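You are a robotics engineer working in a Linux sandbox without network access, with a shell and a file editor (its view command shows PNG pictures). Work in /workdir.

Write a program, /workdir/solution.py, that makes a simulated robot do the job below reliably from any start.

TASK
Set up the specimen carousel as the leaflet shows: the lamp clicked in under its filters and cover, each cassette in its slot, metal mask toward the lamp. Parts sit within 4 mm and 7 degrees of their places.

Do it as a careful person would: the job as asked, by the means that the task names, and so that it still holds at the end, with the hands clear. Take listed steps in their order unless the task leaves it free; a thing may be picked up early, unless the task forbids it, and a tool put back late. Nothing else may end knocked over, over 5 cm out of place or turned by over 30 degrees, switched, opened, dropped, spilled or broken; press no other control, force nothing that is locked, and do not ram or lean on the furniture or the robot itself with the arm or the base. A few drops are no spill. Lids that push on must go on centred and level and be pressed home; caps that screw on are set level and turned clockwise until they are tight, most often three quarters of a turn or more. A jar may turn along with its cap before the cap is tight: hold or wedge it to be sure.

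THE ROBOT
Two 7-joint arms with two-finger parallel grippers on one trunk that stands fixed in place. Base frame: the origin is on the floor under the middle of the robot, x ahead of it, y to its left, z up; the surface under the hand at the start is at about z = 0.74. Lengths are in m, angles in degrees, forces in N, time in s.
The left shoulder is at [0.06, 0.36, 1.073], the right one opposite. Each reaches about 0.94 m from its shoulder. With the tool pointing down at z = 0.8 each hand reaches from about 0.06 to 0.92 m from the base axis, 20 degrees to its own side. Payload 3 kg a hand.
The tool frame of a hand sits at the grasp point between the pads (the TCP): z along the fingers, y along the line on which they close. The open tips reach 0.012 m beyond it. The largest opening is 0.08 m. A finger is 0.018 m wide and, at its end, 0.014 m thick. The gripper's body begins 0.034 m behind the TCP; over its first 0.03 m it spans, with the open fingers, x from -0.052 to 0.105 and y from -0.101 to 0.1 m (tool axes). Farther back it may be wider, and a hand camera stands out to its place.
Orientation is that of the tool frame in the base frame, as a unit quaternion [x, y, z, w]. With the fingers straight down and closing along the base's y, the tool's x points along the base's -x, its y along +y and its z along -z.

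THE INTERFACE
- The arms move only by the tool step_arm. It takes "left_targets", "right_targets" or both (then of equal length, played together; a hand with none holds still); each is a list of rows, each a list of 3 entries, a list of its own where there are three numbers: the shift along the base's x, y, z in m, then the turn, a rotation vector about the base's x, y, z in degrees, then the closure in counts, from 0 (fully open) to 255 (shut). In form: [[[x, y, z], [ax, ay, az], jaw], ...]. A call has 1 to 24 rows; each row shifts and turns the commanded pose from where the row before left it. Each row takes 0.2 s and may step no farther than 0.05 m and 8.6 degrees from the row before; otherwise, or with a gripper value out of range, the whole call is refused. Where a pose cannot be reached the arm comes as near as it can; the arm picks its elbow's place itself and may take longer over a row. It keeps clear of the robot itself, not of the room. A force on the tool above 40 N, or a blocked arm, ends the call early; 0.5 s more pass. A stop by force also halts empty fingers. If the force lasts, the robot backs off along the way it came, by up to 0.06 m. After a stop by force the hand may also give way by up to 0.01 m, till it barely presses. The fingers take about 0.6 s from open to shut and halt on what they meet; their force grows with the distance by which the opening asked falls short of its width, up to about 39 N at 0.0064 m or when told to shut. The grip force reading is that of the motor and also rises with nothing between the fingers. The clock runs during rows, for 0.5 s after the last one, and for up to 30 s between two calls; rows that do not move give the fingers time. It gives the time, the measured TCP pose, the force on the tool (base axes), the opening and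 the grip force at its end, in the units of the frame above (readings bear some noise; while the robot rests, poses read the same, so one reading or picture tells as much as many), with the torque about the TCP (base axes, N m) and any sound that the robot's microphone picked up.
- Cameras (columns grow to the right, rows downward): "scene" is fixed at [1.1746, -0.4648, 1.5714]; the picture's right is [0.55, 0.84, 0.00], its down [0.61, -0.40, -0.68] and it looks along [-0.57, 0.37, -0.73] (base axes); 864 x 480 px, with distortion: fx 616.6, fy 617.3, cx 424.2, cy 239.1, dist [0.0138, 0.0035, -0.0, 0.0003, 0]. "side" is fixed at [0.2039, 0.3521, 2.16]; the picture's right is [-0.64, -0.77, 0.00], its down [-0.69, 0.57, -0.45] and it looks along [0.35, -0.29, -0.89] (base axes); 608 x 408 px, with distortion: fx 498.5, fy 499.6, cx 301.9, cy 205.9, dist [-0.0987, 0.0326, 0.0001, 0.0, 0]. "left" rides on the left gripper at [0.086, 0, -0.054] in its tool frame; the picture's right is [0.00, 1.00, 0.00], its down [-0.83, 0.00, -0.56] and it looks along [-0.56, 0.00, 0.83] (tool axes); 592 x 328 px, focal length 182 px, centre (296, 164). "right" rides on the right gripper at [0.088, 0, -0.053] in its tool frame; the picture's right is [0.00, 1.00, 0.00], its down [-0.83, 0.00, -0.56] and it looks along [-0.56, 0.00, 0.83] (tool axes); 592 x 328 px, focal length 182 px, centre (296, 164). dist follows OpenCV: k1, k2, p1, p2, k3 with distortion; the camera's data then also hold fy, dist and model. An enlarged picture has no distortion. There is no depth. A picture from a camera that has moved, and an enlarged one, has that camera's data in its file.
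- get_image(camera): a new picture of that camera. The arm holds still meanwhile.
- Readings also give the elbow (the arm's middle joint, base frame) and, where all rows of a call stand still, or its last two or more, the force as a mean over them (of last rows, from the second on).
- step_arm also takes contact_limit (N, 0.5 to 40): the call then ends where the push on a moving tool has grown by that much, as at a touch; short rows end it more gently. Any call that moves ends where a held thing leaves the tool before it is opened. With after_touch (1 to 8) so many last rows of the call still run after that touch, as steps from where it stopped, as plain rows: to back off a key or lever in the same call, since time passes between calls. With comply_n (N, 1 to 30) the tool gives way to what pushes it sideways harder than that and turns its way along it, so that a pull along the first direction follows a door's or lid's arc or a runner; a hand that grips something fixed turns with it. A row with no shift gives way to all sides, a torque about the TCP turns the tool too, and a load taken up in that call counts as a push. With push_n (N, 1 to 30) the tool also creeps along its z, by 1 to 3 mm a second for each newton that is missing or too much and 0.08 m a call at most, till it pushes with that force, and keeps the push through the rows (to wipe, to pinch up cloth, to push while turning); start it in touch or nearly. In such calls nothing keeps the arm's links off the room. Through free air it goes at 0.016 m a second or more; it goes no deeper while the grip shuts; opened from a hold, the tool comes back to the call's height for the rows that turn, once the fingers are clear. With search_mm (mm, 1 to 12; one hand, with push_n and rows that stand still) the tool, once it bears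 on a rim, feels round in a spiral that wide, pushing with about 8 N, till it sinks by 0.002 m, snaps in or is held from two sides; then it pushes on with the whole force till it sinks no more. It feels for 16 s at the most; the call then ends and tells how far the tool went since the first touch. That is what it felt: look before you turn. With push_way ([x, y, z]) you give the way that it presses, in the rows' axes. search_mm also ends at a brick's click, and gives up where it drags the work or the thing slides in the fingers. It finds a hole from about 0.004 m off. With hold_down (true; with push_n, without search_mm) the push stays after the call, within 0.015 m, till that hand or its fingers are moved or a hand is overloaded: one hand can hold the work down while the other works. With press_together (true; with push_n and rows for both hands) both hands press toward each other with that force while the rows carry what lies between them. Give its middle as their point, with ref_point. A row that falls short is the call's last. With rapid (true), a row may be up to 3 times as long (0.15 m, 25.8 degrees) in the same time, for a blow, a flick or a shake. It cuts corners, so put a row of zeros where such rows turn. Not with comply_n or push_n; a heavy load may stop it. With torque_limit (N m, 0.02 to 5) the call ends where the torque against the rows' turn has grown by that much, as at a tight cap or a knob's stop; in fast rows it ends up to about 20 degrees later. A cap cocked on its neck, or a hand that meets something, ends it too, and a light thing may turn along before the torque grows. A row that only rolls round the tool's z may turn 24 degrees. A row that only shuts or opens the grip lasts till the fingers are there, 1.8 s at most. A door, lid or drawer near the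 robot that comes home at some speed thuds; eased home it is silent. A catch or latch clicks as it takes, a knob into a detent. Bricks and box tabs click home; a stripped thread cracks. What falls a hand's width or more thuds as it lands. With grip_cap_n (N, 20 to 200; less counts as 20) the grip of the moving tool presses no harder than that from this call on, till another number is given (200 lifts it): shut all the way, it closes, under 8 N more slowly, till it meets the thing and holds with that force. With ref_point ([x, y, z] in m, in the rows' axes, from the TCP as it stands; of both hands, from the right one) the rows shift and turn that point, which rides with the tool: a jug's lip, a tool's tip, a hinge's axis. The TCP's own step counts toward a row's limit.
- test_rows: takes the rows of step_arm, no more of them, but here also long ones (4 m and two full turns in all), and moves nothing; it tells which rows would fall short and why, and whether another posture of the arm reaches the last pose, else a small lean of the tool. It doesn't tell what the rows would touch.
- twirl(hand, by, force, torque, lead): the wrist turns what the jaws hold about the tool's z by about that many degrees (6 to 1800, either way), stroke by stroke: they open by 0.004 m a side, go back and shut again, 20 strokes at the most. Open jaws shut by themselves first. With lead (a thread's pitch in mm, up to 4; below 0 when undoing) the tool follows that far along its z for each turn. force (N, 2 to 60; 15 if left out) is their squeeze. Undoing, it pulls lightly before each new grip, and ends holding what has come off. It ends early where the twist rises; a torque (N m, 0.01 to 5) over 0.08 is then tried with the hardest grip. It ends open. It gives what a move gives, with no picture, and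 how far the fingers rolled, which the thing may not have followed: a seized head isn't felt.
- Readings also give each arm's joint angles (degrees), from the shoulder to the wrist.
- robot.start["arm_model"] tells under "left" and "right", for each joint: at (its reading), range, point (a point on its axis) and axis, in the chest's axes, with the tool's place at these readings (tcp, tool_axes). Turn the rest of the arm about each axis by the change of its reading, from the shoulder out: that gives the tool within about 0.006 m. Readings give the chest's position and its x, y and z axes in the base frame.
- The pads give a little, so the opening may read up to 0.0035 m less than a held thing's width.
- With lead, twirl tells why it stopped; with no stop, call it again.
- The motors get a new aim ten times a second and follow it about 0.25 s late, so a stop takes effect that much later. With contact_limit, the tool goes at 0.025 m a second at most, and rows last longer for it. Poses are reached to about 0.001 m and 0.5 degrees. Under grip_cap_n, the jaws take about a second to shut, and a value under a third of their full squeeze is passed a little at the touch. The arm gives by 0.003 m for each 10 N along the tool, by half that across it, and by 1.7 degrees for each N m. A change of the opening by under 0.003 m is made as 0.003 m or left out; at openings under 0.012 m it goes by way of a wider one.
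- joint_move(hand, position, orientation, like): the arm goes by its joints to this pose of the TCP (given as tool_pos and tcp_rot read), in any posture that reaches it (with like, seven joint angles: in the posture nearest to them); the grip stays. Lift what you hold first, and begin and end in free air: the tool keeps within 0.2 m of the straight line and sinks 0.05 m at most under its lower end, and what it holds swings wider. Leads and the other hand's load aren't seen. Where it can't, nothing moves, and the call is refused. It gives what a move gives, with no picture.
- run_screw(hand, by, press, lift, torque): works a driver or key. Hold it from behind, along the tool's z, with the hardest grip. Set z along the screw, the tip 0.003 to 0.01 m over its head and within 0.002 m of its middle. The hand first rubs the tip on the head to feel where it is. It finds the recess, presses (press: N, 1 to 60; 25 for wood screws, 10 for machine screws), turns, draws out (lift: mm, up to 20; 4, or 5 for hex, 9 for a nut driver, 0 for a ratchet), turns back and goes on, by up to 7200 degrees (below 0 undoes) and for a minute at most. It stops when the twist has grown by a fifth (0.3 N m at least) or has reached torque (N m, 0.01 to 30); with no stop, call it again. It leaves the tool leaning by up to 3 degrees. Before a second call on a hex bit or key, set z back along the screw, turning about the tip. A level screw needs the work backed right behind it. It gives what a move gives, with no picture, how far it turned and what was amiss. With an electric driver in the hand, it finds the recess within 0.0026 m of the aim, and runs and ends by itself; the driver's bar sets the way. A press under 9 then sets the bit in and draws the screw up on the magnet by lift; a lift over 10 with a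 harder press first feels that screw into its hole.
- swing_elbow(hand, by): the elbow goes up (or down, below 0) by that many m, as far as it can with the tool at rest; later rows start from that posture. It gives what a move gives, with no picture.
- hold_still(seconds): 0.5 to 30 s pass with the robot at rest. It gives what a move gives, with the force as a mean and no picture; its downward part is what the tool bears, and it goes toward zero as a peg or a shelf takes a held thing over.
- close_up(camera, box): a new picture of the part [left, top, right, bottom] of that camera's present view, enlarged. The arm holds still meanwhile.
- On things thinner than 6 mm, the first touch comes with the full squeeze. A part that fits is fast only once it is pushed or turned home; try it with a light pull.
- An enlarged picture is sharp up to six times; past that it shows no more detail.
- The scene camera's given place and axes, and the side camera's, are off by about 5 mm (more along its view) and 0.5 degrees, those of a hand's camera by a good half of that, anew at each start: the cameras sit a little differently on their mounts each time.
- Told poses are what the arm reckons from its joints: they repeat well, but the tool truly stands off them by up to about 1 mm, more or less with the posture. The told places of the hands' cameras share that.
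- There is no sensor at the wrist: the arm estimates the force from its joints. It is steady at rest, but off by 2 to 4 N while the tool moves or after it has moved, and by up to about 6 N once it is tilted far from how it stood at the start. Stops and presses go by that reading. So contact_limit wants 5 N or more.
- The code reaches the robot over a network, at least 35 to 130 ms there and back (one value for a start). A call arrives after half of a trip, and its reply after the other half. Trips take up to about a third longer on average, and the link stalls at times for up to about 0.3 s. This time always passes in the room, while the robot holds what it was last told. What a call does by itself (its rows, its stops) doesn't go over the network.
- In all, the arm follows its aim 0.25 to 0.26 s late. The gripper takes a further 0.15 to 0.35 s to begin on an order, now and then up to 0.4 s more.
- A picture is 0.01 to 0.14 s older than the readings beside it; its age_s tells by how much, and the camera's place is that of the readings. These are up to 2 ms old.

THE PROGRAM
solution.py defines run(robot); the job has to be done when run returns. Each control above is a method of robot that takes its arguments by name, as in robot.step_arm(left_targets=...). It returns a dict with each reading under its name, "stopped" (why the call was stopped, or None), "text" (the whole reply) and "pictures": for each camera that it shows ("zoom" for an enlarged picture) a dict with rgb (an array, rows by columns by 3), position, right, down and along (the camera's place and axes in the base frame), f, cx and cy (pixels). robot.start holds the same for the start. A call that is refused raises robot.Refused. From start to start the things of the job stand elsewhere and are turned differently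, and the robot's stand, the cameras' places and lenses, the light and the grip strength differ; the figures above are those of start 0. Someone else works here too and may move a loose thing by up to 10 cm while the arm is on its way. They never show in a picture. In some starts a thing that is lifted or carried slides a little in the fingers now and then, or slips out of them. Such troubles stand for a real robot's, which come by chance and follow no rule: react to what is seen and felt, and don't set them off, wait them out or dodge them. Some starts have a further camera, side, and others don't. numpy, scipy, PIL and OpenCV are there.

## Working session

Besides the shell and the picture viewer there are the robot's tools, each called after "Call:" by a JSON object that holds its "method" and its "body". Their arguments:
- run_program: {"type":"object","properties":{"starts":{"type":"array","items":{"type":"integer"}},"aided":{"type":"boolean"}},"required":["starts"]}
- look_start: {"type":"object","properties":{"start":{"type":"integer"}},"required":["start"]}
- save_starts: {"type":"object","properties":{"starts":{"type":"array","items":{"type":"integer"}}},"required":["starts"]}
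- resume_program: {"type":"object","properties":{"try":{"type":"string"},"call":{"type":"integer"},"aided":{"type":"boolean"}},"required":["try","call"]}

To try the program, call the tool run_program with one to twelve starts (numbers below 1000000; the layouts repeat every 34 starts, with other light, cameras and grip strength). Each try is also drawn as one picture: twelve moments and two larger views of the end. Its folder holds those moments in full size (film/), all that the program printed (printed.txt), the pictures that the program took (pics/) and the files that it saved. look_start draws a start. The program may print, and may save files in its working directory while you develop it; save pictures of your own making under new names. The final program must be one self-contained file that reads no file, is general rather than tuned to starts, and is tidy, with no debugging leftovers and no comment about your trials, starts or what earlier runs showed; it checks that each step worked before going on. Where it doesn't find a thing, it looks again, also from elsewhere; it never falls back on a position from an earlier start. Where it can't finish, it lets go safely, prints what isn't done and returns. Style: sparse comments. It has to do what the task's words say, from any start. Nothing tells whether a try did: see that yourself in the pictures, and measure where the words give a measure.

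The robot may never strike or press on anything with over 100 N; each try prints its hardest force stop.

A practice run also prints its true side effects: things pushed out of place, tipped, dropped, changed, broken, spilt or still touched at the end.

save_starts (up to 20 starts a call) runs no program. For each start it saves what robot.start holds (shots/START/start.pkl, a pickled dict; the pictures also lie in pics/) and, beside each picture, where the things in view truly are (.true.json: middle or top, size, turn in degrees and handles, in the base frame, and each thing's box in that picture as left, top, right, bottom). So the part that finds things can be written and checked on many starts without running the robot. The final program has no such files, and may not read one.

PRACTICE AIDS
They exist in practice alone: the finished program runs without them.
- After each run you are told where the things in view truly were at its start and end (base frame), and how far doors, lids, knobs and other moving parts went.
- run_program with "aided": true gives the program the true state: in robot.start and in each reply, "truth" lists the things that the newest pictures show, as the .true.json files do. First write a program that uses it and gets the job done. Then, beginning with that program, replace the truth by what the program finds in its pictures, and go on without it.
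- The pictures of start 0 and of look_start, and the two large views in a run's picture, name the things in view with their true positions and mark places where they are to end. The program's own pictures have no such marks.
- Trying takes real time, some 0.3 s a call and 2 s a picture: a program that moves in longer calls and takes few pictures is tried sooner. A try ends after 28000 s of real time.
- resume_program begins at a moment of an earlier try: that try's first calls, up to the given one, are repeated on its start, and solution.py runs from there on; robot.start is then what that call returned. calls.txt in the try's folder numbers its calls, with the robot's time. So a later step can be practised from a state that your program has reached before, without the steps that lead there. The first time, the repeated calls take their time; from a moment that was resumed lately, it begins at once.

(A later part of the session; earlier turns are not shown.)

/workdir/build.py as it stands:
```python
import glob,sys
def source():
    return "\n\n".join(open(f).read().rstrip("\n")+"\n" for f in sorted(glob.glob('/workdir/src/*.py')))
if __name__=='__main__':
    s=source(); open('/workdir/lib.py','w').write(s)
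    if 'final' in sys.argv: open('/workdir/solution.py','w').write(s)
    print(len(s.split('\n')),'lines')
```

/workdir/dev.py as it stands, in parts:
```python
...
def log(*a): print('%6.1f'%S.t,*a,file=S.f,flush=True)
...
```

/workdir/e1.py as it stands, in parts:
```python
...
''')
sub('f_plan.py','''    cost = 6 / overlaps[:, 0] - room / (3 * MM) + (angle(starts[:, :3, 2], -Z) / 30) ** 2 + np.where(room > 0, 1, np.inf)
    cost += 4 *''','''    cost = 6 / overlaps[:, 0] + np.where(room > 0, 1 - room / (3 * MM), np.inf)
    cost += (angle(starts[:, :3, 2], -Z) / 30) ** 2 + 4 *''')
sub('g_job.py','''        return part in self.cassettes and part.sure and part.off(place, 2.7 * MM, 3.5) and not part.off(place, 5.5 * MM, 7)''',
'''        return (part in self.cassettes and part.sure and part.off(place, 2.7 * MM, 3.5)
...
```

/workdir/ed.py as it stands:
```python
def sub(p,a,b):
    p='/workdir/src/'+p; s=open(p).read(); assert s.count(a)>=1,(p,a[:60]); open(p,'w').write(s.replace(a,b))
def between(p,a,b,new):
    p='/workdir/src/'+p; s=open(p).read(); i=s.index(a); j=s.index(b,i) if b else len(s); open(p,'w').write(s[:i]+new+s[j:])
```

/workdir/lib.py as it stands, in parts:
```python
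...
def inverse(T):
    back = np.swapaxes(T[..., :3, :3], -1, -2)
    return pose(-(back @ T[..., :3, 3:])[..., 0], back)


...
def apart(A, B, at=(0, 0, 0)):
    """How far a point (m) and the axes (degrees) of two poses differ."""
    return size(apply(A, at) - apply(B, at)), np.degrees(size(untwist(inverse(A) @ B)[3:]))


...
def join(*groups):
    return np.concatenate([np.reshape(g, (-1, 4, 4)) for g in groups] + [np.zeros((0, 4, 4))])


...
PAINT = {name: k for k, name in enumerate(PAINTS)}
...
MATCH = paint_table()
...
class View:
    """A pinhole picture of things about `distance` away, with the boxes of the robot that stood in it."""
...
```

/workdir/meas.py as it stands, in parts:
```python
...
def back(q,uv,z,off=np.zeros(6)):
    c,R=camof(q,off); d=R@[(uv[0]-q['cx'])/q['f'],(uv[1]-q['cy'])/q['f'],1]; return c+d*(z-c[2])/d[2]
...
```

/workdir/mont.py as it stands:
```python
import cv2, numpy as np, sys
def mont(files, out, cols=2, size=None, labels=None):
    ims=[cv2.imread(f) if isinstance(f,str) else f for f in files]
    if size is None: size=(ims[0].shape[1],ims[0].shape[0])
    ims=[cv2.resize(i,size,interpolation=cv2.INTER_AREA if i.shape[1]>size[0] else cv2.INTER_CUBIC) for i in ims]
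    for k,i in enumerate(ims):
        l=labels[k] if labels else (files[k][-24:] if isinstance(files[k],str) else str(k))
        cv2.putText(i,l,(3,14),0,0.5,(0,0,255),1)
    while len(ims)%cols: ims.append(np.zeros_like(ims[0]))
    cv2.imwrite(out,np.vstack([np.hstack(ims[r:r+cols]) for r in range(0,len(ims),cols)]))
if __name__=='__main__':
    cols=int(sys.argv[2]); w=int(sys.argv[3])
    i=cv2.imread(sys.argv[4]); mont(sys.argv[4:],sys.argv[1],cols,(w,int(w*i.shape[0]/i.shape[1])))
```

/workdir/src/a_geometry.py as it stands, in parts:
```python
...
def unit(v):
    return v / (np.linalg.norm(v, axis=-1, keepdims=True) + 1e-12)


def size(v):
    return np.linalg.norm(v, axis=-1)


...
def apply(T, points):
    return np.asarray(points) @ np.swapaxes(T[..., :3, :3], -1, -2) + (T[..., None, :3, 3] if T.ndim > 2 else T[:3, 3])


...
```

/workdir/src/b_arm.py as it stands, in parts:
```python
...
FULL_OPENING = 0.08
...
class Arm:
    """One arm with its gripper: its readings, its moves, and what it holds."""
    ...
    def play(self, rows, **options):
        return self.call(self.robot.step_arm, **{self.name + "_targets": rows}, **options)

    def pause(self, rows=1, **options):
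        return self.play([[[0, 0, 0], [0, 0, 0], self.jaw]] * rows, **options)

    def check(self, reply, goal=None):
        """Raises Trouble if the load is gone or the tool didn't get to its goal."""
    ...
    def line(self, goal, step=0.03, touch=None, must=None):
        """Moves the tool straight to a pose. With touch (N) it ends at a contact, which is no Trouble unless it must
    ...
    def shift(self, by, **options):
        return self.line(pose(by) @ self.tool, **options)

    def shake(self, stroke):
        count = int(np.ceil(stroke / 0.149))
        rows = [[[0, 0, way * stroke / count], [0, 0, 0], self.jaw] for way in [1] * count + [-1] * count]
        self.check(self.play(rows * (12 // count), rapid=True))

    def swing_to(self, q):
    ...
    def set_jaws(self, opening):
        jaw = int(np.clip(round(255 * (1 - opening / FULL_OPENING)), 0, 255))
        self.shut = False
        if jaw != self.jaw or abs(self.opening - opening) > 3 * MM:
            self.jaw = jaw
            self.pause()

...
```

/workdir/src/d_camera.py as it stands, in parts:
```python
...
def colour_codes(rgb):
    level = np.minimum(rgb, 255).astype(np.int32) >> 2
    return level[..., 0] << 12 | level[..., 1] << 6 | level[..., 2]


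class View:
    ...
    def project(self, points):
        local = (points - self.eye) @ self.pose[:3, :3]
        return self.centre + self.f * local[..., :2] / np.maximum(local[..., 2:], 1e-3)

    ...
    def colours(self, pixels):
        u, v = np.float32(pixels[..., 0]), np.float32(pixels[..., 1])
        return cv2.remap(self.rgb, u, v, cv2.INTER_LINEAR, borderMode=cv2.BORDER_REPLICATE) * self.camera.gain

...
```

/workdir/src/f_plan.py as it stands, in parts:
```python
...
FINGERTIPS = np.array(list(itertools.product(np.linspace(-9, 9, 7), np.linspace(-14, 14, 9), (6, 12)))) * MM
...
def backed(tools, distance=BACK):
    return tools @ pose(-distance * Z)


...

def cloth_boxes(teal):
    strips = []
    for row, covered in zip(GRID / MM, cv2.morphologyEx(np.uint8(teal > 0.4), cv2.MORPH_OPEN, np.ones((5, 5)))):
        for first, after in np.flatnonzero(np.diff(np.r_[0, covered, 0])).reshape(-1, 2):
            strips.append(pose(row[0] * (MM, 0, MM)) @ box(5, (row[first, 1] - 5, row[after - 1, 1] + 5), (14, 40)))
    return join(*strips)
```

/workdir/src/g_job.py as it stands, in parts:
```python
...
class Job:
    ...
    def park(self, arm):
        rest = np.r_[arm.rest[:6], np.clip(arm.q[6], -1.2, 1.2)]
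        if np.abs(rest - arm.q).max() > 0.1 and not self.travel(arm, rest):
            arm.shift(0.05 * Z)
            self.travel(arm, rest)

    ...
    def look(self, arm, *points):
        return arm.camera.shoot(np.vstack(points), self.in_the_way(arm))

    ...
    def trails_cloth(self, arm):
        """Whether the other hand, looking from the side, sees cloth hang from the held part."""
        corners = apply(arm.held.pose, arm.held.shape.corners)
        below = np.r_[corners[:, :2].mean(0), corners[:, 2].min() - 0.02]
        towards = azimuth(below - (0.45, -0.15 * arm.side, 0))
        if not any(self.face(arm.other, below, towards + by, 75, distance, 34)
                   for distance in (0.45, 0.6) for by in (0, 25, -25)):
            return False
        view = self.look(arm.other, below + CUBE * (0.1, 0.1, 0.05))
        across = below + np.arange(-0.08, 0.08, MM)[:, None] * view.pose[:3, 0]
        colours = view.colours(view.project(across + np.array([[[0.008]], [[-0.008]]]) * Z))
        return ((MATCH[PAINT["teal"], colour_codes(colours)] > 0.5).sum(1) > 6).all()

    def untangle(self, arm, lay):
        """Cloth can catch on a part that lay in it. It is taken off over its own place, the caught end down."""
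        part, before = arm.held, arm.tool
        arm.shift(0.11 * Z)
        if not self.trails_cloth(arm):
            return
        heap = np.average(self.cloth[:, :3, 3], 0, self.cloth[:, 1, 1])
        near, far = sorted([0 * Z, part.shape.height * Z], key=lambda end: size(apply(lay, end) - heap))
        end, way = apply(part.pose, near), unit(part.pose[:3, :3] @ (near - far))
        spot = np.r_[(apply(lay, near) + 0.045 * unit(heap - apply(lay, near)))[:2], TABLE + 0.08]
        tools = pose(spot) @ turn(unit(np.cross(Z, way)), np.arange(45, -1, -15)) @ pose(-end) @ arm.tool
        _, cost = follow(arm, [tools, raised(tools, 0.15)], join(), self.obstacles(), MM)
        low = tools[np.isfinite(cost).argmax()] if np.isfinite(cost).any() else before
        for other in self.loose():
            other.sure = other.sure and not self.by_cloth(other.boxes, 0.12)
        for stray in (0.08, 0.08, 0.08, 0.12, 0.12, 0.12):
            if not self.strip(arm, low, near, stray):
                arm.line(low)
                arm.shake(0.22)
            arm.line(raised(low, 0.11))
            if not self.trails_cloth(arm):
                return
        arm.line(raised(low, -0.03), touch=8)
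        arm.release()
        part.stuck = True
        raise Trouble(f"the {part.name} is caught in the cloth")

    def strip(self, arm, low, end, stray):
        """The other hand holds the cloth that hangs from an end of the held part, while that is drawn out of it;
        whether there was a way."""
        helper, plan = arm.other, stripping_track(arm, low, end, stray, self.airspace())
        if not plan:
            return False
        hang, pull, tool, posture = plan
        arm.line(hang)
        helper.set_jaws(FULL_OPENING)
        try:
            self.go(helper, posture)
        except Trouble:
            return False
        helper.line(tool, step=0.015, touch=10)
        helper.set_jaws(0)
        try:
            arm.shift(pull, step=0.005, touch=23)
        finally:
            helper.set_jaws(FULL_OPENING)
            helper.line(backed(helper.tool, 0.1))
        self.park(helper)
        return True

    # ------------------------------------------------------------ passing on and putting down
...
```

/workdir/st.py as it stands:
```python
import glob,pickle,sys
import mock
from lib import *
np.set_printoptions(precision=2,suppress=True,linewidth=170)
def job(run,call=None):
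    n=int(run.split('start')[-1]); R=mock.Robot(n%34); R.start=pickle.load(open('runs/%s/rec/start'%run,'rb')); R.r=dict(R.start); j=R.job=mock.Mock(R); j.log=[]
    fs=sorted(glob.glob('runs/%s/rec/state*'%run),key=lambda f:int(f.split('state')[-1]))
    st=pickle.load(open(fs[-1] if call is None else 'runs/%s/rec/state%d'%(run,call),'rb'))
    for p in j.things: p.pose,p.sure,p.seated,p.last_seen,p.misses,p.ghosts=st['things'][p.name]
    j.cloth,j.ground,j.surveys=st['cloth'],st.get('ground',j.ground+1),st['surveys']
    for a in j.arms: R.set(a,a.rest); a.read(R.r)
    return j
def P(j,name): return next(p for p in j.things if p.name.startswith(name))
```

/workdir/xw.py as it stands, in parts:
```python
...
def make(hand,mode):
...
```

Call:
{"method": "resume_program", "body": {"try": "046_start177", "call": 616, "aided": true}}

```text
start 177: the program ran to its end; ended at 799 s after 17 calls; force stops 0; side effects: gs tee was pushed out of place; lc yellow is still touched; picture: runs/050_start177/film.png
truly, at the start (base frame, m): specimen carousel middle [0.638, 0.089, 0.769], turned 12.0 degrees; panel cassette middle [0.772, -0.121, 0.759], turned 71.0 degrees; swatch cassette middle [0.776, -0.187, 0.754], turned 32.0 degrees; swatch cassette middle [0.562, -0.103, 0.764], turned -173.0 degrees; swatch cassette middle [0.662, -0.278, 0.757], turned 1.0 degrees; swatch cassette middle [0.59, -0.206, 0.751], turned -160.0 degrees; swatch cassette middle [0.483, -0.137, 0.752], turned 119.0 degrees; swatch cassette middle [0.669, -0.241, 0.76], turned -9.0 degrees; swatch cassette middle [0.643, -0.124, 0.757], turned -84.0 degrees; swatch cassette middle [0.538, -0.294, 0.754], turned -46.0 degrees; narrow filter middle [0.669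, 0.345, 0.792], turned -111.0 degrees; wide filter middle [0.535, 0.386, 0.801], turned -87.0 degrees; lamp cover middle [0.716, 0.265, 0.759], turned 38.0 degrees; xenon lamp middle [0.639, 0.392, 0.791], turned -87.0 degrees; parts tray middle [0.613, 0.335, 0.749], turned -87.0 degrees; teal t-shirt middle [0.679, -0.396, 0.771], its own corners (two of the hem, then the upper outer ends) [[0.69, -0.428, 0.749], [0.697, -0.402, 0.741], [0.764, -0.337, 0.741], [0.579, -0.423, 0.742]], the middle of its top edge [0.661, -0.352, 0.742], 22% lying open
truly, at the end (base frame, m): specimen carousel middle [0.638, 0.089, 0.769], turned 12.0 degrees; panel cassette middle [0.678, 0.026, 0.83], turned -148.0 degrees; swatch cassette middle [0.71, 0.067, 0.83], turned -108.0 degrees; swatch cassette middle [0.708, 0.118, 0.83], turned -68.0 degrees; swatch cassette middle [0.619, -0.308, 1.138], turned 0.0 degrees; swatch cassette middle [0.622, 0.165, 0.83], turned 12.0 degrees; swatch cassette middle [0.578, 0.137, 0.83], turned 52.0 degrees; swatch cassette middle [0.42, 0.03, 0.746], turned 0.0 degrees; swatch cassette middle [0.645, -0.121, 0.756], turned -85.0 degrees; swatch cassette middle [0.543, -0.297, 0.753], turned -50.0 degrees; narrow filter middle [0.638, 0.091, 0.829], turned -137.0 degrees; wide filter middle [0.638, 0.09, 0.831], turned -142.0 degrees; lamp cover middle [0.638, 0.09, 0.893], turned 27.0 degrees; parts tray middle [0.636, -0.158, 0.75], turned -90.0 degrees; teal t-shirt middle [0.648, -0.335, 0.765], its own corners (two of the hem, then the upper outer ends) [[0.688, -0.422, 0.745], [0.697, -0.399, 0.741], [0.669, -0.191, 0.748], [0.58, -0.346, 0.741]], the middle of its top edge [0.683, -0.229, 0.748], 29% lying open
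```

```bash
cd /workdir && cut -c1-190 runs/050_start177/log.txt; python3 mont.py v/a.png 3 400 $(ls -v runs/050_start177/z*.png)
```

```text
 770.0 !! start went 0 F 0   in tool [4.9 0.1 7.4] open 6.2
 770.0 !! 1 shut [ 622.5 -331.4  909.8] z [ 2.  -9.8 -0. ] x [  0.   0. -10.] [ 654. -389.  809.  656. -342.  875.]
 784.4 !! 2 pulled [ 622.4 -331.4  909.8] z [ 2.  -9.8 -0. ] x [  0.   0. -10.] [ 654. -389.  809.  656. -342.  875.]
 787.8 !! 3 open [ 622.5 -331.5  909.7] z [ 2.  -9.8 -0. ] x [  0.   0. -10.] [ 659. -388.  789.  701. -306.  867.]
 788.9 !! 4 back [ 612.5 -282.4  909.7] z [ 2.  -9.8  0. ] x [  0.   0. -10.] [ 658. -379.  791.  684. -258.  865.]
 790.4 !! 5 tip [ 608.  -262.8  909.7] z [ 1.9 -9.2 -3.4] x [-0.7  3.3 -9.4] [ 658. -374.  791.  675. -237.  861.]
 791.9 !! 6 tip [ 604.9 -243.7  909.8] z [ 1.5 -7.5 -6.4] x [-1.3  6.3 -7.7] [ 655. -364.  791.  666. -213.  860.]
 793.2 !! 7 tip [ 600.7 -224.   909.7] z [ 1.  -4.9 -8.6] x [-1.7  8.5 -5. ] [ 651. -356.  790.  661. -187.  863.]
 798.8 !! 8 shake [ 601.7 -224.2  914.7] z [ 1.  -5.  -8.6] x [-1.7  8.5 -5.1] [ 648. -335.  765.  669. -191.  748.]
 798.8 STOP Enough()
```

View /workdir/v/a.png

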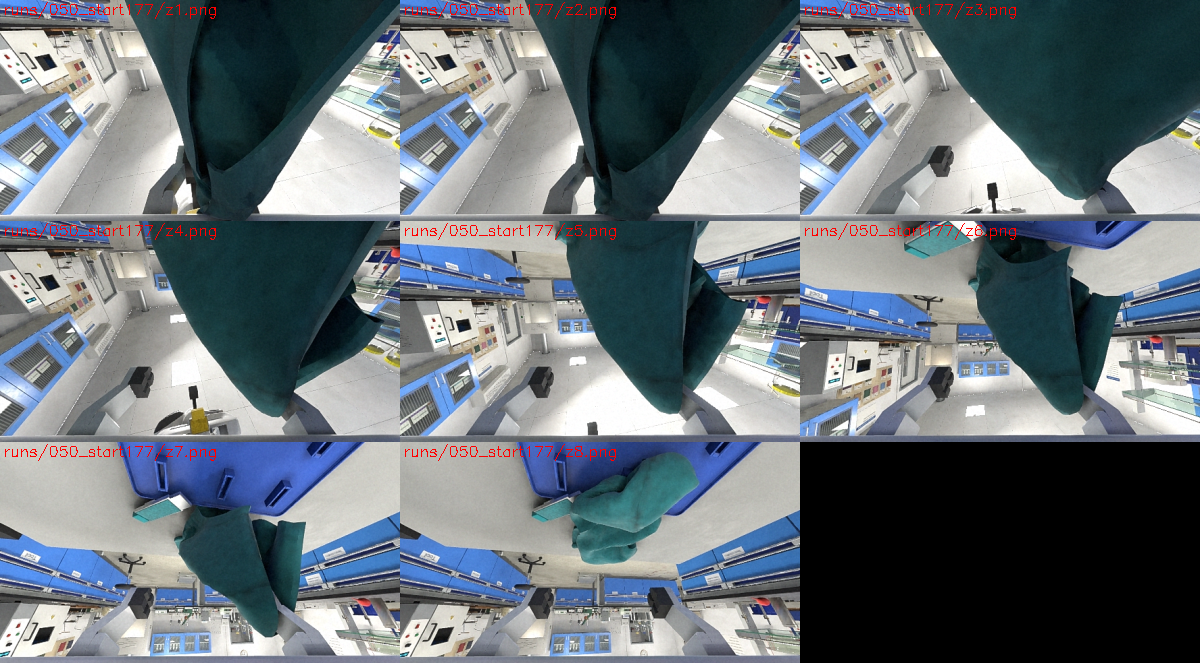

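```bash
cd /workdir && python3 - <<'E'
from ed import *
sub('b_arm.py','''        count = int(np.ceil(stroke / 0.149))
        rows = [[[0, 0, way * stroke / count], [0, 0, 0], self.jaw] for way in [1] * count + [-1] * count]
        self.check(self.play(rows * (12 // count), rapid=True))
''','''        count = int(np.ceil(size(stroke) / 0.149))
        rows = [[(way * stroke / count).tolist(), [0, 0, 0], self.jaw] for way in [1] * count + [-1] * count]
        self.check(self.play(rows * (12 // count), rapid=True))

    def tug(self, way, forces):
        """Keeps up a pull, with each force in turn, until what resists it gives."""
        for force in forces:
            reply = self.pause(24, push_n=force, push_way=way.tolist())
            self.check(reply)
            if np.dot(reply[self.name + "_ft_force"], way) > -6:
                break
''')
sub('g_job.py','arm.shake(0.22)','arm.shake(0.22 * Z)')
sub('g_job.py','''            arm.shift(pull, step=0.005, touch=23)
        finally:
            helper.set_jaws(FULL_OPENING)
            helper.line(backed(helper.tool, 0.1))
        self.park(helper)
        return True
''','''            if arm.shift(pull, step=0.005, touch=13)["stopped"]:
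                arm.tug(unit(pull), (16, 19, 21, 22))
        finally:
            self.shed(helper)
        self.park(helper)
        return True

    def shed(self, arm):
        """Lets go of the cloth, shakes off what stays on the fingertips, and draws the hand back."""
        arm.set_jaws(FULL_OPENING)
        for stroke in (0.06, 0.1, 0.1):
            tips = apply(arm.tool, np.array([FINGERTIPS * (1, 0.4, 1) + side * 0.047 * Y for side in (-1, 1)]))
            if cloth_at(self.look(arm, *tips), tips).mean(1).max() < 0.15:
                break
            arm.shake(-stroke * arm.tool[:3, 2])
        arm.line(backed(arm.tool, 0.1))
''')
sub('g_job.py','''        colours = view.colours(view.project(across + np.array([[[0.008]], [[-0.008]]]) * Z))
        return ((MATCH[PAINT["teal"], colour_codes(colours)] > 0.5).sum(1) > 6).all()
''','''        return (cloth_at(view, across + np.array([[[0.008]], [[-0.008]]]) * Z).sum(1) > 6).all()
''')
sub('f_plan.py','''def cloth_boxes(teal):''','''def cloth_at(view, points):
    return MATCH[PAINT["teal"], colour_codes(view.colours(view.project(points)))] > 0.5


def cloth_boxes(teal):''')
E
python3 build.py; grep -n "def apply" -A8 src/a_geometry.py; grep -n "def shoot" -A32 src/d_camera.py; grep -n "def colours" -A8 src/d_camera.py
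```

```text
2377 lines
63:def apply(T, points):
64-    return np.asarray(points) @ np.swapaxes(T[..., :3, :3], -1, -2) + (T[..., None, :3, 3] if T.ndim > 2 else T[:3, 3])
65-
66-
67-def raised(poses, height):
68-    return pose(height * Z) @ poses
69-
70-
71-def aligned(z, x):
89:    def shoot(self, points, blockers):
90-        """An enlarged view that holds the points."""
91-        local = apply(inverse(self.arm.tool @ self.mount), points)
92-        pixels = np.clip(self.centre + self.f * local[:, :2] / np.maximum(local[:, 2:], 0.02), 0, self.extent)
93-        share = np.clip((np.ptp(pixels, axis=0) / self.extent).max() * 1.1 + 0.03, 1 / 6, 1)
94-        tile = self.enlarge((pixels.min(0) + pixels.max(0) - share * self.extent) / 2, share * self.extent[0])
95-        return View(tile["rgb"], picture_pose(tile), tile["f"], (tile["cx"] - 0.5, tile["cy"] - 0.5), self, blockers,
96-                    local[:, 2].mean())
97-
98-    def panorama(self, blockers, zoom=3):
99-        """The part of the picture that the hand leaves free, pieced together from enlarged ones."""
100-        step = self.extent // zoom - 2
101-        whole = self.robot.get_image(camera=self.name)["pictures"][self.name]["rgb"]
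102-        f, centre = zoom * self.f, zoom * self.centre - 0.5
103-        tiles = []
104-        for row, column in itertools.product(range(2), range(3)):
105-            left, top = corner = step * (column, row)
106-            tile = self.enlarge(corner - 1, self.extent[0] / zoom)
107-            scale = f / tile["f"]
108-            shift = centre - scale * np.array([tile["cx"] - 0.5, tile["cy"] - 0.5]) - corner * zoom
109-            piece = cv2.warpAffine(tile["rgb"], np.c_[scale * np.eye(2), shift], (step * zoom).tolist(),
110-                                   flags=cv2.INTER_CUBIC, borderMode=cv2.BORDER_REPLICATE)
111-            exposure = whole[top:top + step[1], left:left + step[0]].mean((0, 1)) / piece.mean((0, 1))
112-            tiles.append(np.clip(piece * exposure, 0, 255).astype(np.uint8))
113-        rgb = np.vstack([np.hstack(tiles[:3]), np.hstack(tiles[3:])])
114-        return View(rgb, picture_pose(tile), f, centre, self, blockers, 0.42)
115-
116-    def balance(self, views):
117-        """Sets the gain so that the table is grey."""
118-        if not views:
119-            return
120-        grid = np.array(list(itertools.product(np.arange(0.3, 0.9, 0.01), np.arange(-0.5, 0.5, 0.01), [TABLE])))
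121-        self.gain = np.ones(3)
39:    def colours(self, pixels):
40-        u, v = np.float32(pixels[..., 0]), np.float32(pixels[..., 1])
41-        return cv2.remap(self.rgb, u, v, cv2.INTER_LINEAR, borderMode=cv2.BORDER_REPLICATE) * self.camera.gain
42-
43-    def paint_map(self, paint):
44-        """Where a paint shows, softened and at about a millimetre a pixel."""
45-        if self.codes is None:
46-            small = cv2.resize(self.rgb, None, fx=self.shrink, fy=self.shrink, interpolation=cv2.INTER_AREA)
47-            self.codes = colour_codes(small * np.float32(self.camera.gain))
```

```bash
cd /workdir && python3 - <<'E'
import st
from lib import *
j=st.job('046_start177',570); a=j.arms[0]
tips=np.array([FINGERTIPS*(1,0.4,1)+s*0.047*Y for s in(-1,1)])
ims=[]
for k in range(3,9):
    rgb=cv2.imread('runs/050_start177/z%d.png'%k)[...,::-1].copy()
    v=View(rgb,a.camera.mount,182,(295.5,163.5),a.camera,join(),0.1)
    print(k,cloth_at(v,tips).mean(1), v.project(tips).min(1),v.project(tips).max(1))
E
```

```text
3 [0. 1.] [[193.18 212.59]
 [365.28 212.81]] [[226.21 242.3 ]
 [398.45 242.52]]
4 [0. 1.] [[193.18 212.59]
 [365.28 212.81]] [[226.21 242.3 ]
 [398.45 242.52]]
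5 [0.   0.93] [[193.18 212.59]
 [365.28 212.81]] [[226.21 242.3 ]
 [398.45 242.52]]
6 [0.   0.89] [[193.18 212.59]
 [365.28 212.81]] [[226.21 242.3 ]
 [398.45 242.52]]
7 [0. 1.] [[193.18 212.59]
 [365.28 212.81]] [[226.21 242.3 ]
 [398.45 242.52]]
8 [0. 0.] [[193.18 212.59]
 [365.28 212.81]] [[226.21 242.3 ]
 [398.45 242.52]]
```

```bash
cd /workdir; cat > solution.py <<'E'
import sys; sys.path.insert(0,'/workdir')
import dev,xt
def run(robot): dev.run(robot,state=('046_start172',594),job=xt.make('yellow'))
E
```

```text
(no output)
```

Call:
{"method": "resume_program", "body": {"try": "046_start172", "call": 594, "aided": true}}

```text
start 172: the program ran to its end; ended at 841 s after 101 calls; force stops 0; side effects: none; picture: runs/051_start172/film.png
truly, at the start (base frame, m): specimen carousel middle [0.68, -0.093, 0.769], turned -167.0 degrees; panel cassette middle [0.494, 0.223, 0.76], turned 94.0 degrees; swatch cassette middle [0.657, 0.164, 0.756], turned 144.0 degrees; swatch cassette middle [0.757, 0.138, 0.754], turned -131.0 degrees; swatch cassette middle [0.526, 0.276, 0.756], turned 159.0 degrees; swatch cassette middle [0.484, 0.031, 0.746], turned -101.0 degrees; swatch cassette middle [0.55, 0.092, 0.753], turned 156.0 degrees; swatch cassette middle [0.629, 0.214, 0.765], turned 34.0 degrees; swatch cassette middle [0.645, 0.047, 0.758], turned 16.0 degrees; swatch cassette middle [0.791, 0.251, 0.75], turned 55.0 degrees; narrow filter middle [0.659, -0.315, 0.792], turned 52.0 degrees; wide filter middle [0.693, -0.407, 0.801], turned 88.0 degrees; lamp cover middle [0.547, -0.308, 0.759], turned 78.0 degrees; xenon lamp middle [0.588, -0.403, 0.791], turned 88.0 degrees; teal t-shirt middle [0.571, 0.396, 0.771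], its own corners (two of the hem, then the upper outer ends) [[0.56, 0.428, 0.749], [0.554, 0.402, 0.741], [0.486, 0.335, 0.741], [0.672, 0.423, 0.742]], the middle of its top edge [0.588, 0.352, 0.742], 22% lying open; parts tray middle [0.615, 0.16, 0.75], turned 78.0 degrees
truly, at the end (base frame, m): specimen carousel middle [0.68, -0.093, 0.769], turned -167.0 degrees; panel cassette middle [0.639, -0.031, 0.83], turned 33.0 degrees; swatch cassette middle [0.607, -0.072, 0.83], turned 73.0 degrees; swatch cassette middle [0.61, -0.124, 0.83], turned 113.0 degrees; swatch cassette middle [0.456, 0.364, 0.749], turned -63.0 degrees; swatch cassette middle [0.697, -0.168, 0.83], turned -167.0 degrees; swatch cassette middle [0.74, -0.14, 0.83], turned -127.0 degrees; swatch cassette middle [0.627, 0.214, 0.764], turned 34.0 degrees; swatch cassette middle [0.388, -0.06, 0.746], turned 30.0 degrees; swatch cassette middle [0.791, 0.251, 0.75], turned 55.0 degrees; narrow filter middle [0.679, -0.094, 0.829], turned 69.0 degrees; wide filter middle [0.68, -0.095, 0.831], turned 95.0 degrees; lamp cover middle [0.68, -0.095, 0.893], turned 64.0 degrees; teal t-shirt middle [0.564, 0.389, 0.777], its own corners (two of the hem, then the upper outer ends) [[0.552, 0.426, 0.742], [0.537, 0.379, 0.741], [0.522, 0.367, 0.825], [0.67, 0.395, 0.742]], the middle of its top edge [0.565, 0.325, 0.784], 20% lying open; parts tray middle [0.615, 0.16, 0.75], turned 78.0 degrees
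```

```bash
cd /workdir && cut -c1-190 runs/051_start172/log.txt | tail -22
```

```text
 665.5   2 recheck rack s0.19 q0.27/0.27 n188 moved 0.0 0.0  UNSURE
 679.3 stock  cloth 21
 686.2   4 sight yellow s0.61 q0.55/0.55 n161 moved 0.2 1.2 err [-0.  -0.1  0.5] tilt 87.9/88 yaw -0.3 
 686.2 close centre [0. 0. 0.] own [0. 0. 0. 0.] neck [0. 0. 0.]
 686.2   close_on #44 left yellow cassette cost 2.2 w 31 open 43 tip [3.5 0.  8. ] z [10.  0. -0.]
 690.0   5 sight yellow s0.70 q0.58/0.56 n318 moved 0.2 0.3 err [-0.1 -0.3  0.5] tilt 87.8/88 yaw -0.2 
 694.3     grasp left 30.1/31.0 True
 694.3     way_out [ 0.  0. 20.] [ 20.  -45.8   0. ]
 701.6   ends [[505.5 223.6 754.4]
 [546.3 327.8 758.6]]
 701.6 lifted centre [  6. -13.  11.] own [ 1.  0. 89.  0.] neck [ 8. -7.  0.]
 705.4     trails_cloth True
 705.4 before strip centre [  7. -27.  45.] own [  2.   1. 176.  18.] neck [-15. -82.  55.]
 705.4   hang end [564.7 368.6 960. ] pull [-25.3 -64.4  98. ] pinch [566.  380.6 910. ]
 722.2    #64 step_arm stopped in row 8 (left hand): the force on the tool changed by as much as was asked; the c [] [array([ 1.2,  1.7, -4.2])]
 783.1 after strip True centre [ 0. -7. 49.] own [  6.   4. 205.  18.] neck [  3. -61.  76.]
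 787.1     trails_cloth True
 787.1 before strip centre [ 1. -6. 20.] own [  7.   4. 132.  18.] neck [  5. -68.  25.]
 787.1   hang end [564.7 368.6 960. ] pull [-25.3 -64.4  98. ] pinch [566.  380.6 910. ]
 800.3    #89 step_arm stopped in row 7 (left hand): the force on the tool changed by as much as was asked; the c [] [array([ 0.8,  1.7, -2.6])]
 819.5    #93 step_arm stopped in row 13 (left hand): the held thing left the tool; the commanded pose is now the [] [array([ 0.2, -2.2,  0.3])]
 841.2 STOP Trouble('the yellow cassette slipped out of the left hand')
```

```bash
cd /workdir && python3 - <<'E'
from ed import *
sub('b_arm.py','''        """Keeps up a pull, with each force in turn, until what resists it gives."""
        for force in forces:
            reply = self.pause(24, push_n=force, push_way=way.tolist())
''','''        """Keeps up a pull while twisting to and fro, with each force in turn, until what resists it gives."""
        rows = [[[0, 0, 0], (8 * sense * way).tolist(), self.jaw] for sense in np.repeat([1, -1, -1, 1] * 2, 3)]
        for force in forces:
            reply = self.play(rows, push_n=force, push_way=way.tolist())
''')
sub('g_job.py','(16, 19, 21, 22)','(17, 17, 21, 21)')
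E
python3 build.py; cat >> dev.py <<'E'
pl0=Arm.play
def play(a,rows,**o):
    t=a.tool; r=pl0(a,rows,**o)
    if 'push_n' in o and 'search_mm' not in o and a.held:
        g=a.robot.get_image(camera=a.name); c=[x for x in g.get('truth',[]) if 'cassette' in x['name']]
        s=apply(inverse(a.tool),np.array(min(c,key=lambda x:size(a.tool[:3,3]-x['centre']))['centre']))*1e3 if c else ''
        log('    tug',o['push_n'],'went %.0f'%(apart(t,a.tool)[0]*1e3),'F %.0f'%np.dot(r[a.name+'_ft_force'],o['push_way']),'in tool',s)
    if o.get('rapid'): log('    shake',a.name)
    return r
Arm.play=play
E
```

```text
2378 lines
```

Call:
{"method": "resume_program", "body": {"try": "046_start172", "call": 594, "aided": true}}

```text
start 172: the program ran to its end; ended at 800 s after 104 calls; force stops 0; side effects: lc yellow is still touched; picture: runs/052_start172/film.png
truly, at the start (base frame, m): specimen carousel middle [0.68, -0.093, 0.769], turned -167.0 degrees; panel cassette middle [0.494, 0.223, 0.76], turned 94.0 degrees; swatch cassette middle [0.657, 0.164, 0.756], turned 144.0 degrees; swatch cassette middle [0.757, 0.138, 0.754], turned -131.0 degrees; swatch cassette middle [0.526, 0.276, 0.756], turned 159.0 degrees; swatch cassette middle [0.484, 0.031, 0.746], turned -101.0 degrees; swatch cassette middle [0.55, 0.092, 0.753], turned 156.0 degrees; swatch cassette middle [0.629, 0.214, 0.765], turned 34.0 degrees; swatch cassette middle [0.645, 0.047, 0.758], turned 16.0 degrees; swatch cassette middle [0.791, 0.251, 0.75], turned 55.0 degrees; narrow filter middle [0.659, -0.315, 0.792], turned 52.0 degrees; wide filter middle [0.693, -0.407, 0.801], turned 88.0 degrees; lamp cover middle [0.547, -0.308, 0.759], turned 78.0 degrees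; xenon lamp middle [0.588, -0.403, 0.791], turned 88.0 degrees; teal t-shirt middle [0.571, 0.396, 0.771], its own corners (two of the hem, then the upper outer ends) [[0.56, 0.428, 0.749], [0.554, 0.402, 0.741], [0.486, 0.335, 0.741], [0.672, 0.423, 0.742]], the middle of its top edge [0.588, 0.352, 0.742], 22% lying open; parts tray middle [0.615, 0.16, 0.75], turned 78.0 degrees
truly, at the end (base frame, m): specimen carousel middle [0.68, -0.093, 0.769], turned -167.0 degrees; panel cassette middle [0.639, -0.031, 0.83], turned 33.0 degrees; swatch cassette middle [0.607, -0.072, 0.83], turned 73.0 degrees; swatch cassette middle [0.61, -0.124, 0.83], turned 113.0 degrees; swatch cassette middle [0.546, 0.332, 0.954], turned 157.0 degrees; swatch cassette middle [0.697, -0.168, 0.83], turned -167.0 degrees; swatch cassette middle [0.74, -0.14, 0.83], turned -127.0 degrees; swatch cassette middle [0.627, 0.214, 0.764], turned 34.0 degrees; swatch cassette middle [0.388, -0.06, 0.746], turned 30.0 degrees; swatch cassette middle [0.791, 0.251, 0.75], turned 55.0 degrees; narrow filter middle [0.679, -0.094, 0.829], turned 69.0 degrees; wide filter middle [0.68, -0.095, 0.831], turned 95.0 degrees; lamp cover middle [0.68, -0.095, 0.893], turned 64.0 degrees; teal t-shirt middle [0.581, 0.4, 0.78], its own corners (two of the hem, then the upper outer ends) [[0.557, 0.427, 0.744], [0.553, 0.401, 0.741], [0.535, 0.375, 0.804], [0.673, 0.403, 0.741]], the middle of its top edge [0.542, 0.304, 0.768], 18% lying open; parts tray middle [0.615, 0.16, 0.75], turned 78.0 degrees
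```

```bash
cd /workdir && cut -c1-190 runs/052_start172/log.txt | sed -n '/lifted/,$p'
```

```text
 704.6 lifted centre [  6. -13.  12.] own [ 1.  0. 89.  0.] neck [ 8. -9.  0.]
 708.4     trails_cloth True
 708.4 before strip centre [  6. -27.  46.] own [  2.   1. 175.  20.] neck [-21. -80.  58.]
 708.4   hang end [564.5 369.  960. ] pull [-25.4 -64.7  97.8] pinch [565.7 380.9 910. ]
 725.5    #64 step_arm stopped in row 8 (left hand): the force on the tool changed by as much as was asked; the c [] [array([-0.1,  0.1, -3.4])]
 730.9     tug 17 went 14 F -18 in tool [48.5  0.9 13.7]
 736.3     tug 17 went 3 F -16 in tool [49.  -0.4 13.6]
 741.7     tug 21 went 5 F -21 in tool [48.8  0.2 14.3]
 747.2     tug 21 went 13 F -17 in tool [54.3 -1.1 15.8]
 757.9 after strip True centre [ 1. -8. 56.] own [  4.   1. 207.  20.] neck [-40. -56.  86.]
 761.9     trails_cloth True
 761.9 before strip centre [11. -6. 21.] own [  5.   1. 133.  20.] neck [-42. -56.  25.]
 761.9   hang end [564.5 369.  960. ] pull [-25.4 -64.7  97.8] pinch [565.7 380.9 910. ]
 775.4    #89 step_arm stopped in row 6 (left hand): the force on the tool changed by as much as was asked; the c [] [array([ 1.1,  3.1, -4.6])]
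 780.9     tug 17 went 17 F -16 in tool [57.  -0.  18.2]
 786.3     tug 17 went 81 F 0 in tool [57.3 -2.5 18.8]
 795.0 after strip True centre [10.  4.  9.] own [ 6.  1. 89. 20.] neck [-46. -48.  26.]
 799.3     trails_cloth False
 799.3   6 sight_load yellow s0.44 q0.47/0.47 n134 moved 14.8 13.3 err [ 0.1  0.5 -0.4] tilt 145.2/142 yaw 0.8 
 799.3 end centre [10.  4.  9.] own [ 6.  1. 89. 20.] neck [-46. -48.  26.]
 799.3 !! end centre [10.  4.  9.] own [ 6.  1. 89. 20.] neck [-46. -48.  26.]
```

```bash
cd /workdir && grep -n "^class Part" -A48 src/*.py | cut -d- -f3- | head -60; cat t_nudge.py top.py st.py; grep -n "push_points" src/c_shapes.py -A4
```

```text
src/c_shapes.py:305:class Part:
    """A thing, and for a part its seat on the carousel, how deep that is (mm) and the push (N) that it takes."""

    def __init__(self, name, shape, seat=None, mouth=0, push=7):
        self.name, self.shape = name, shape
        self.seat, self.mouth, self.push = seat, mouth * MM, push
        self.pose = self.last_seen = self.vetted = None
        self.sure = self.seated = self.stuck = False
        self.misses, self.pushes, self.ghosts = [], [], []

    def place(self, at):
        """Takes a new pose; what a part's symmetry leaves open is kept as it was."""
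        up = Z if self.pose is None or abs(at[2, 2]) > 0.9 else self.pose[:3, 2]
        if self.shape.reversible and at[:3, 2] @ up < 0:
            at = at @ self.shape.flips[1]
        if self.shape.is_round and self.pose is not None:
            at = pose(at[:3, 3], aligned(at[:3, 2], self.pose[:3, 0] + 1e-6))
        self.pose, self.sure = at, True
        self.last_seen = self.middle
        return self

    def lose(self):
        self.last_seen, self.pose, self.sure = self.middle, None, False

    def off(self, at, gap, tilt):
        """Whether it is farther than that (m, degrees) from a pose."""
        away, turned = apart(at, self.pose, self.shape.middle)
        return away > gap or (angle(at[:3, 2], self.pose[:3, 2]) if self.shape.is_round else turned) > tilt

    @property
    def stands(self):
        return angle(self.pose[:3, 2], Z) < 12

    @property
    def looks(self):
        return self.shape.standing if self.stands else self.shape

    @property
    def middle(self):
        return apply(self.pose, self.shape.middle)

    @property
    def boxes(self):
        return join() if self.pose is None else self.pose @ self.shape.boxes
from st import *
import time,lib
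def show(run,call,name):
    j=job(run,call); p=P(j,name); ends={a:j.seating_grips(a,p) for a in j.arms}; G=j.obstacles(*j.loose())
    pl=j.plan_pick(p,ends,G); print(run,name,'roll %.0f'%np.degrees(np.arcsin(p.pose[2,1])),'pick',pl and '%.1f %.1f'%(pl[0],pl[2]['cost']))
    t=time.process_time(); last=None
    for kind,point,way,length,lays in nudges(p,G):
        c=min(pushing_track(a,p,point,way,length,G,j.cloth)[0] for a in j.arms)
        if c==np.inf: continue
        k=j.plan_pick(Part(p.name,p.shape).place(lays[-1]),ends,G)
        key=tuple(np.int32(np.round(apply(inverse(p.pose),np.r_[point[:2],p.middle[2]])[1:]*1e3)).tolist())
        if key!=last: print('\n  ',key,end='')
        last=key; print(' | %.0f r%.0f %s/%.1f'%(length*1e3,np.degrees(np.arcsin(lays[-1][2,1])),k and '%.1f'%k[0] or '-',c),end='')
    print('\n  %.0fs'%(time.process_time()-t))
if __name__=='__main__':
    for a in sys.argv[1:]:
        r,c,n=a.split(':'); show(r,int(c) if c else None,n)
from st import *
def top(j,centre,extra=(),span=0.17,px=420):
    im=np.full((px,px,3),255,np.uint8); s=px/2/span
    def uv(p): return np.int32(np.c_[px/2-(p[:,1]-centre[1])*s,px/2-(p[:,0]-centre[0])*s])
    col=dict(red=(0,0,255),green=(0,160,0),black=(0,0,0),orange=(0,140,255),purple=(160,0,160),yellow=(0,200,220),teal=(160,160,0),pink=(200,150,255),blue=(255,0,0),rack=(255,170,120))
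    for B,c in [(j.cloth,(220,220,170))]+[(t.boxes,col.get(t.name.split()[0],(130,130,130))) for t in j.things]+list(extra):
        for b in B: cv2.polylines(im,[cv2.convexHull(uv(apply(b,CUBE)))],True,c,1)
    return im
if __name__=='__main__':
    from mont import mont
    ims=[]
    for a in sys.argv[1:]:
        r,c,n=a.split(':'); j=job(r,int(c) if c else None); ims.append(top(j,P(j,n).middle))
    mont(ims,'v/a.png',3,(420,420),sys.argv[1:])
import glob,pickle,sys
import mock
from lib import *
np.set_printoptions(precision=2,suppress=True,linewidth=170)
def job(run,call=None):
    n=int(run.split('start')[-1]); R=mock.Robot(n%34); R.start=pickle.load(open('runs/%s/rec/start'%run,'rb')); R.r=dict(R.start); j=R.job=mock.Mock(R); j.log=[]
    fs=sorted(glob.glob('runs/%s/rec/state*'%run),key=lambda f:int(f.split('state')[-1]))
    st=pickle.load(open(fs[-1] if call is None else 'runs/%s/rec/state%d'%(run,call),'rb'))
    for p in j.things: p.pose,p.sure,p.seated,p.last_seen,p.misses,p.ghosts=st['things'][p.name]
    j.cloth,j.ground,j.surveys=st['cloth'],st.get('ground',j.ground+1),st['surveys']
    for a in j.arms: R.set(a,a.rest); a.read(R.r)
    return j
def P(j,name): return next(p for p in j.things if p.name.startswith(name))
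163:        self.standing, self.guises, self.underlay, self.push_points = self, [self], 0, []
164-        self.turns = turn(Z, np.arange(0, 360, 30))
165-        self.laid = pose()[None] if is_round else pose(4.5 * MM * Z) @ turn(Y, np.array([-90, 90])) @ pose(-self.middle)
166-
167-
--
201:    shape.push_points = [((x, side * y, z), -side * Y) for side in (-1, 1) for x, y, z in (
202-        (2.8, 15.5, 4), (2.8, 18.75, 30), (2.8, 18.75, 58), (2.8, 18.75, 86), (5.45, 12.8, 111))]
203:    shape.push_points += [((2.8, 0, 0.5), Z), ((5.45, 0, 112), -Z)]
204-    shape.turns = turn(Y, np.array([-0.8]))  # set in leaning out a little, as the mask tips it inward
205-    return shape
206-
207-
```

```bash
cd /workdir && grep -n "MOVE #89" -A26 runs/046_start173/log.txt | cut -c1-200; grep -h "PUSH" -A0 runs/0{22,34,40,44,46}*/log.txt | wc -l; for r in runs/*_start{3,37,71,105,139,173}; do [ -f $r/log.txt ] && echo $r $(grep -c PUSH $r/log.txt) $(tail -1 $r/log.txt); done
```

```text
3:  72.8 MOVE #89 purple cassette ['carousel']
4- 113.0   2 sight purple s0.68 q0.46/0.46 n191 moved 0.3 0.5 err [ 0.8  0.2 -0.2] tilt 88.4/88 yaw -0.2 
5- 113.0   PUSH #95 right purple cassette roll 22 [ 14.2  25.2 116.7] [-12.6 -32.7   0.4] lean 20 rack [ 735.  -310.4  750.2]
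6- 155.9 stock  cloth 25
7- 155.9     look_for purple cassette off 5 mm 3 deg roll 13 err [ 1.   0.5 -1. ] tilt 92.1/92 yaw -0.2 rack [ 735.  -310.2  750.2]
8- 170.2   4 sight purple s0.75 q0.66/0.66 n193 moved 1.0 1.7 err [ 0.4  1.3 -1. ] tilt 91.5/92 yaw 0.1 
9- 187.3   5 sight purple s0.68 q0.45/0.45 n191 moved 2.0 2.1 err [0.3 0.2 0.6] tilt 92.6/92 yaw -0.8 
10- 187.3   PUSH #153 right purple cassette roll 13 [ -5.5 -29.3   8. ] [ 4.1 19.6  0.1] lean 18 rack [ 735.  -310.2  750.2]
11- 214.6 stock  cloth 24
12- 214.6     look_for purple cassette off 6 mm 17 deg roll 19 err [ 1.9  0.3 -1.6] tilt 93.6/93 yaw -0.4 rack [ 734.9 -310.1  750.3]
13- 226.6   7 sight purple s0.70 q0.40/0.40 n190 moved 3.6 0.4 err [ 1.5  3.9 -1.5] tilt 93.6/93 yaw 0.1 
14- 259.8   8 sight purple s0.76 q0.54/0.54 n184 moved 4.4 1.2 err [ 0.2 -0.2 -1.4] tilt 93.1/93 yaw 0.1 
15- 264.9   9 sight purple s0.66 q0.39/0.39 n190 moved 7.9 1.5 err [ 2.9  6.9 -3.6] tilt 92.6/93 yaw 0.3 
16- 281.5   10 sight purple s0.76 q0.72/0.72 n184 moved 8.1 1.1 err [ 0.2 -0.1 -0.5] tilt 92.7/93 yaw 0.1 
17- 286.2   11 sight purple s0.66 q0.39/0.39 n189 moved 9.8 2.8 err [ 3.1  8.2 -4.8] tilt 92.0/93 yaw 0.8 
18- 304.1   12 sight purple s0.76 q0.71/0.71 n184 moved 9.7 2.6 err [ 0.4 -0.1 -0.5] tilt 92.7/93 yaw 0.1 
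19- 308.9   13 sight purple s0.67 q0.35/0.35 n190 moved 3.8 2.3 err [ 1.4  3.5 -1. ] tilt 93.7/93 yaw 0.2 
20- 332.3   14 sight purple s0.76 q0.70/0.70 n184 moved 3.7 1.6 err [ 0.4 -0.  -0.5] tilt 93.4/93 yaw -0.1 
21- 332.3   PUSH #223 right purple cassette roll 18 [13.2 27.1 88.7] [-11.9 -32.9  -0.8] lean 22 rack [ 734.9 -310.1  750.3]
22- 365.7 stock  cloth 25
23- 365.7     look_for purple cassette off 13 mm 16 deg roll -0 err [ 0.9  0.  -1.4] tilt 89.7/89 yaw -0.4 rack [ 734.9 -310.1  750.3]
24- 365.7 !! no hand gets at the purple cassette
25- 365.7 MOVE #267 lamp []
26- 401.7   16 sight lamp s0.71 q0.62/0.62 n102 moved 2.1 0.4 err [-0.6  0.2  0.9] tilt 0.2/0 
27- 401.7   close_on #273 left lamp cost 0.0 w 16 open 27 tip [ 0.  0. 78.] z [  0.   0. -10.]
28- 404.8   17 sight lamp s0.76 q0.64/0.58 n204 moved 0.3 0.8 err [-0.4  0.2  1.1] tilt 1.0/0 
29- 408.9     grasp left 15.0/15.5 True
--
218:1187.1 MOVE #894 purple cassette []
219-1230.0 stock  cloth 23
220-1230.0     look_for purple cassette off 1 mm 0 deg roll -0 err [ 0.7  0.2 -1. ] tilt 89.9/89 yaw -0.5 rack [ 735.  -309.8  750.5]
221-1230.0 !! no hand gets at the purple cassette
222-1230.0 MOVE #930 yellow cassette []
223-1262.2   106 sight yellow s0.73 q0.62/0.62 n212 moved 1.8 0.9 err [ 0.1 -0.2  0.4] tilt 89.4/88 yaw -0.1 
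224-1262.2   close_on #936 left yellow cassette cost 0.3 w 38 open 50 tip [-3.5  0.  50. ] z [-10.   0.  -0.]
225-1266.4   107 sight yellow s0.85 q0.60/0.53 n406 moved 0.4 0.3 err [ 0.3 -0.5  0.2] tilt 89.2/88 yaw -0.1 
226-1270.5     grasp left 37.2/37.5 True
227-1273.5   108 sight_load yellow s0.68 q0.48/0.48 n181 moved 1.0 0.7 err [ 0.1 -0.3  0.6] tilt 88.5/88 yaw -0.1 
228-1282.5   109 sight_load yellow s0.63 q0.51/0.41 n363 moved 0.6 0.1 err [0.  0.1 0.3] tilt 44.9/45 yaw 0.1 
229-1283.9   110 sight_load yellow s0.59 q0.50/0.36 n363 moved 1.0 0.3 err [0.1 0.7 0.1] tilt 45.0/45 yaw 0.3 
230-1287.7     grasp right 25.2/25.6 True
231-1290.5   111 sight_load yellow s0.75 q0.50/0.49 n380 moved 0.6 0.6 err [-0.3  0.8  0.2] tilt 45.3/45 yaw 0.6 
232-1290.5   hand_over True
233-1299.2   112 sight_load yellow s0.64 q0.54/0.54 n174 moved 0.6 0.2 err [ 0.2 -0.4  0.4] tilt 0.9/1 yaw 0.0 
234-1299.2     line_up [  -0.     0.7 -119.6] 0.2 deg carousel s0.54 q0.57/0.57 n261 -0.0002
235-1305.0   113 sight_load yellow s0.57 q0.59/0.59 n174 moved 0.7 0.3 err [ 0.5 -0.3 -0.3] tilt 0.8/1 yaw -0.2 
236-1305.0     line_up [ -0.5  -0.6 -23.8] 0.3 deg carousel s0.24 q0.47/0.47 n215 -0.0
237-1306.2   114 sight_load yellow s0.57 q0.61/0.61 n174 moved 0.5 0.2 err [ 0.6 -0.4 -0.4] tilt 0.8/1 yaw 0.1 
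238-1306.2     line_up [  0.5   0.4 -21.7] 0.2 deg carousel s0.24 q0.49/0.49 n218 -0.0001
239-1310.7    #973 step_arm stopped in row 14 (right hand): the force on the tool changed by as much as was asked; the [] [array([ 2.2, -1.8,  0.4])]
240-1310.7     pressed, to go [ 0.4  0.2 -0.3]
241-1314.3   115 gauge yellow s0.65 q0.58/0.58 n202 moved 0.5 0.3 err [-0.4 -0.   0. ] tilt 0.3/0 yaw -0.2 
242-1314.3 MOVE #977 teal cassette []
243-1320.7   116 sight teal s0.74 q0.62/0.62 n169 moved 1.5 1.9 err [0.6 0.2 0.1] tilt 90.0/90 yaw 0.2 
244-1320.7   close_on #982 right teal cassette cost 3.3 w 31 open 43 tip [ 4.1 -0.7  8. ] z [ 9.8 -1.7 -0. ]
83
runs/015_start3 0 703.4 OFF: yellow 382.1mm 88deg, purple 189.7mm 88deg, blue 382.1mm 89deg, pink 377.2mm 102deg, teal 410.3mm 90deg
runs/022_start3 3 1165.8 ALL IN PLACE
runs/046_start173 3 1745.5 OFF: purple 208.8mm 115deggrep: runs/034*/log.txt: No such file or directory
```

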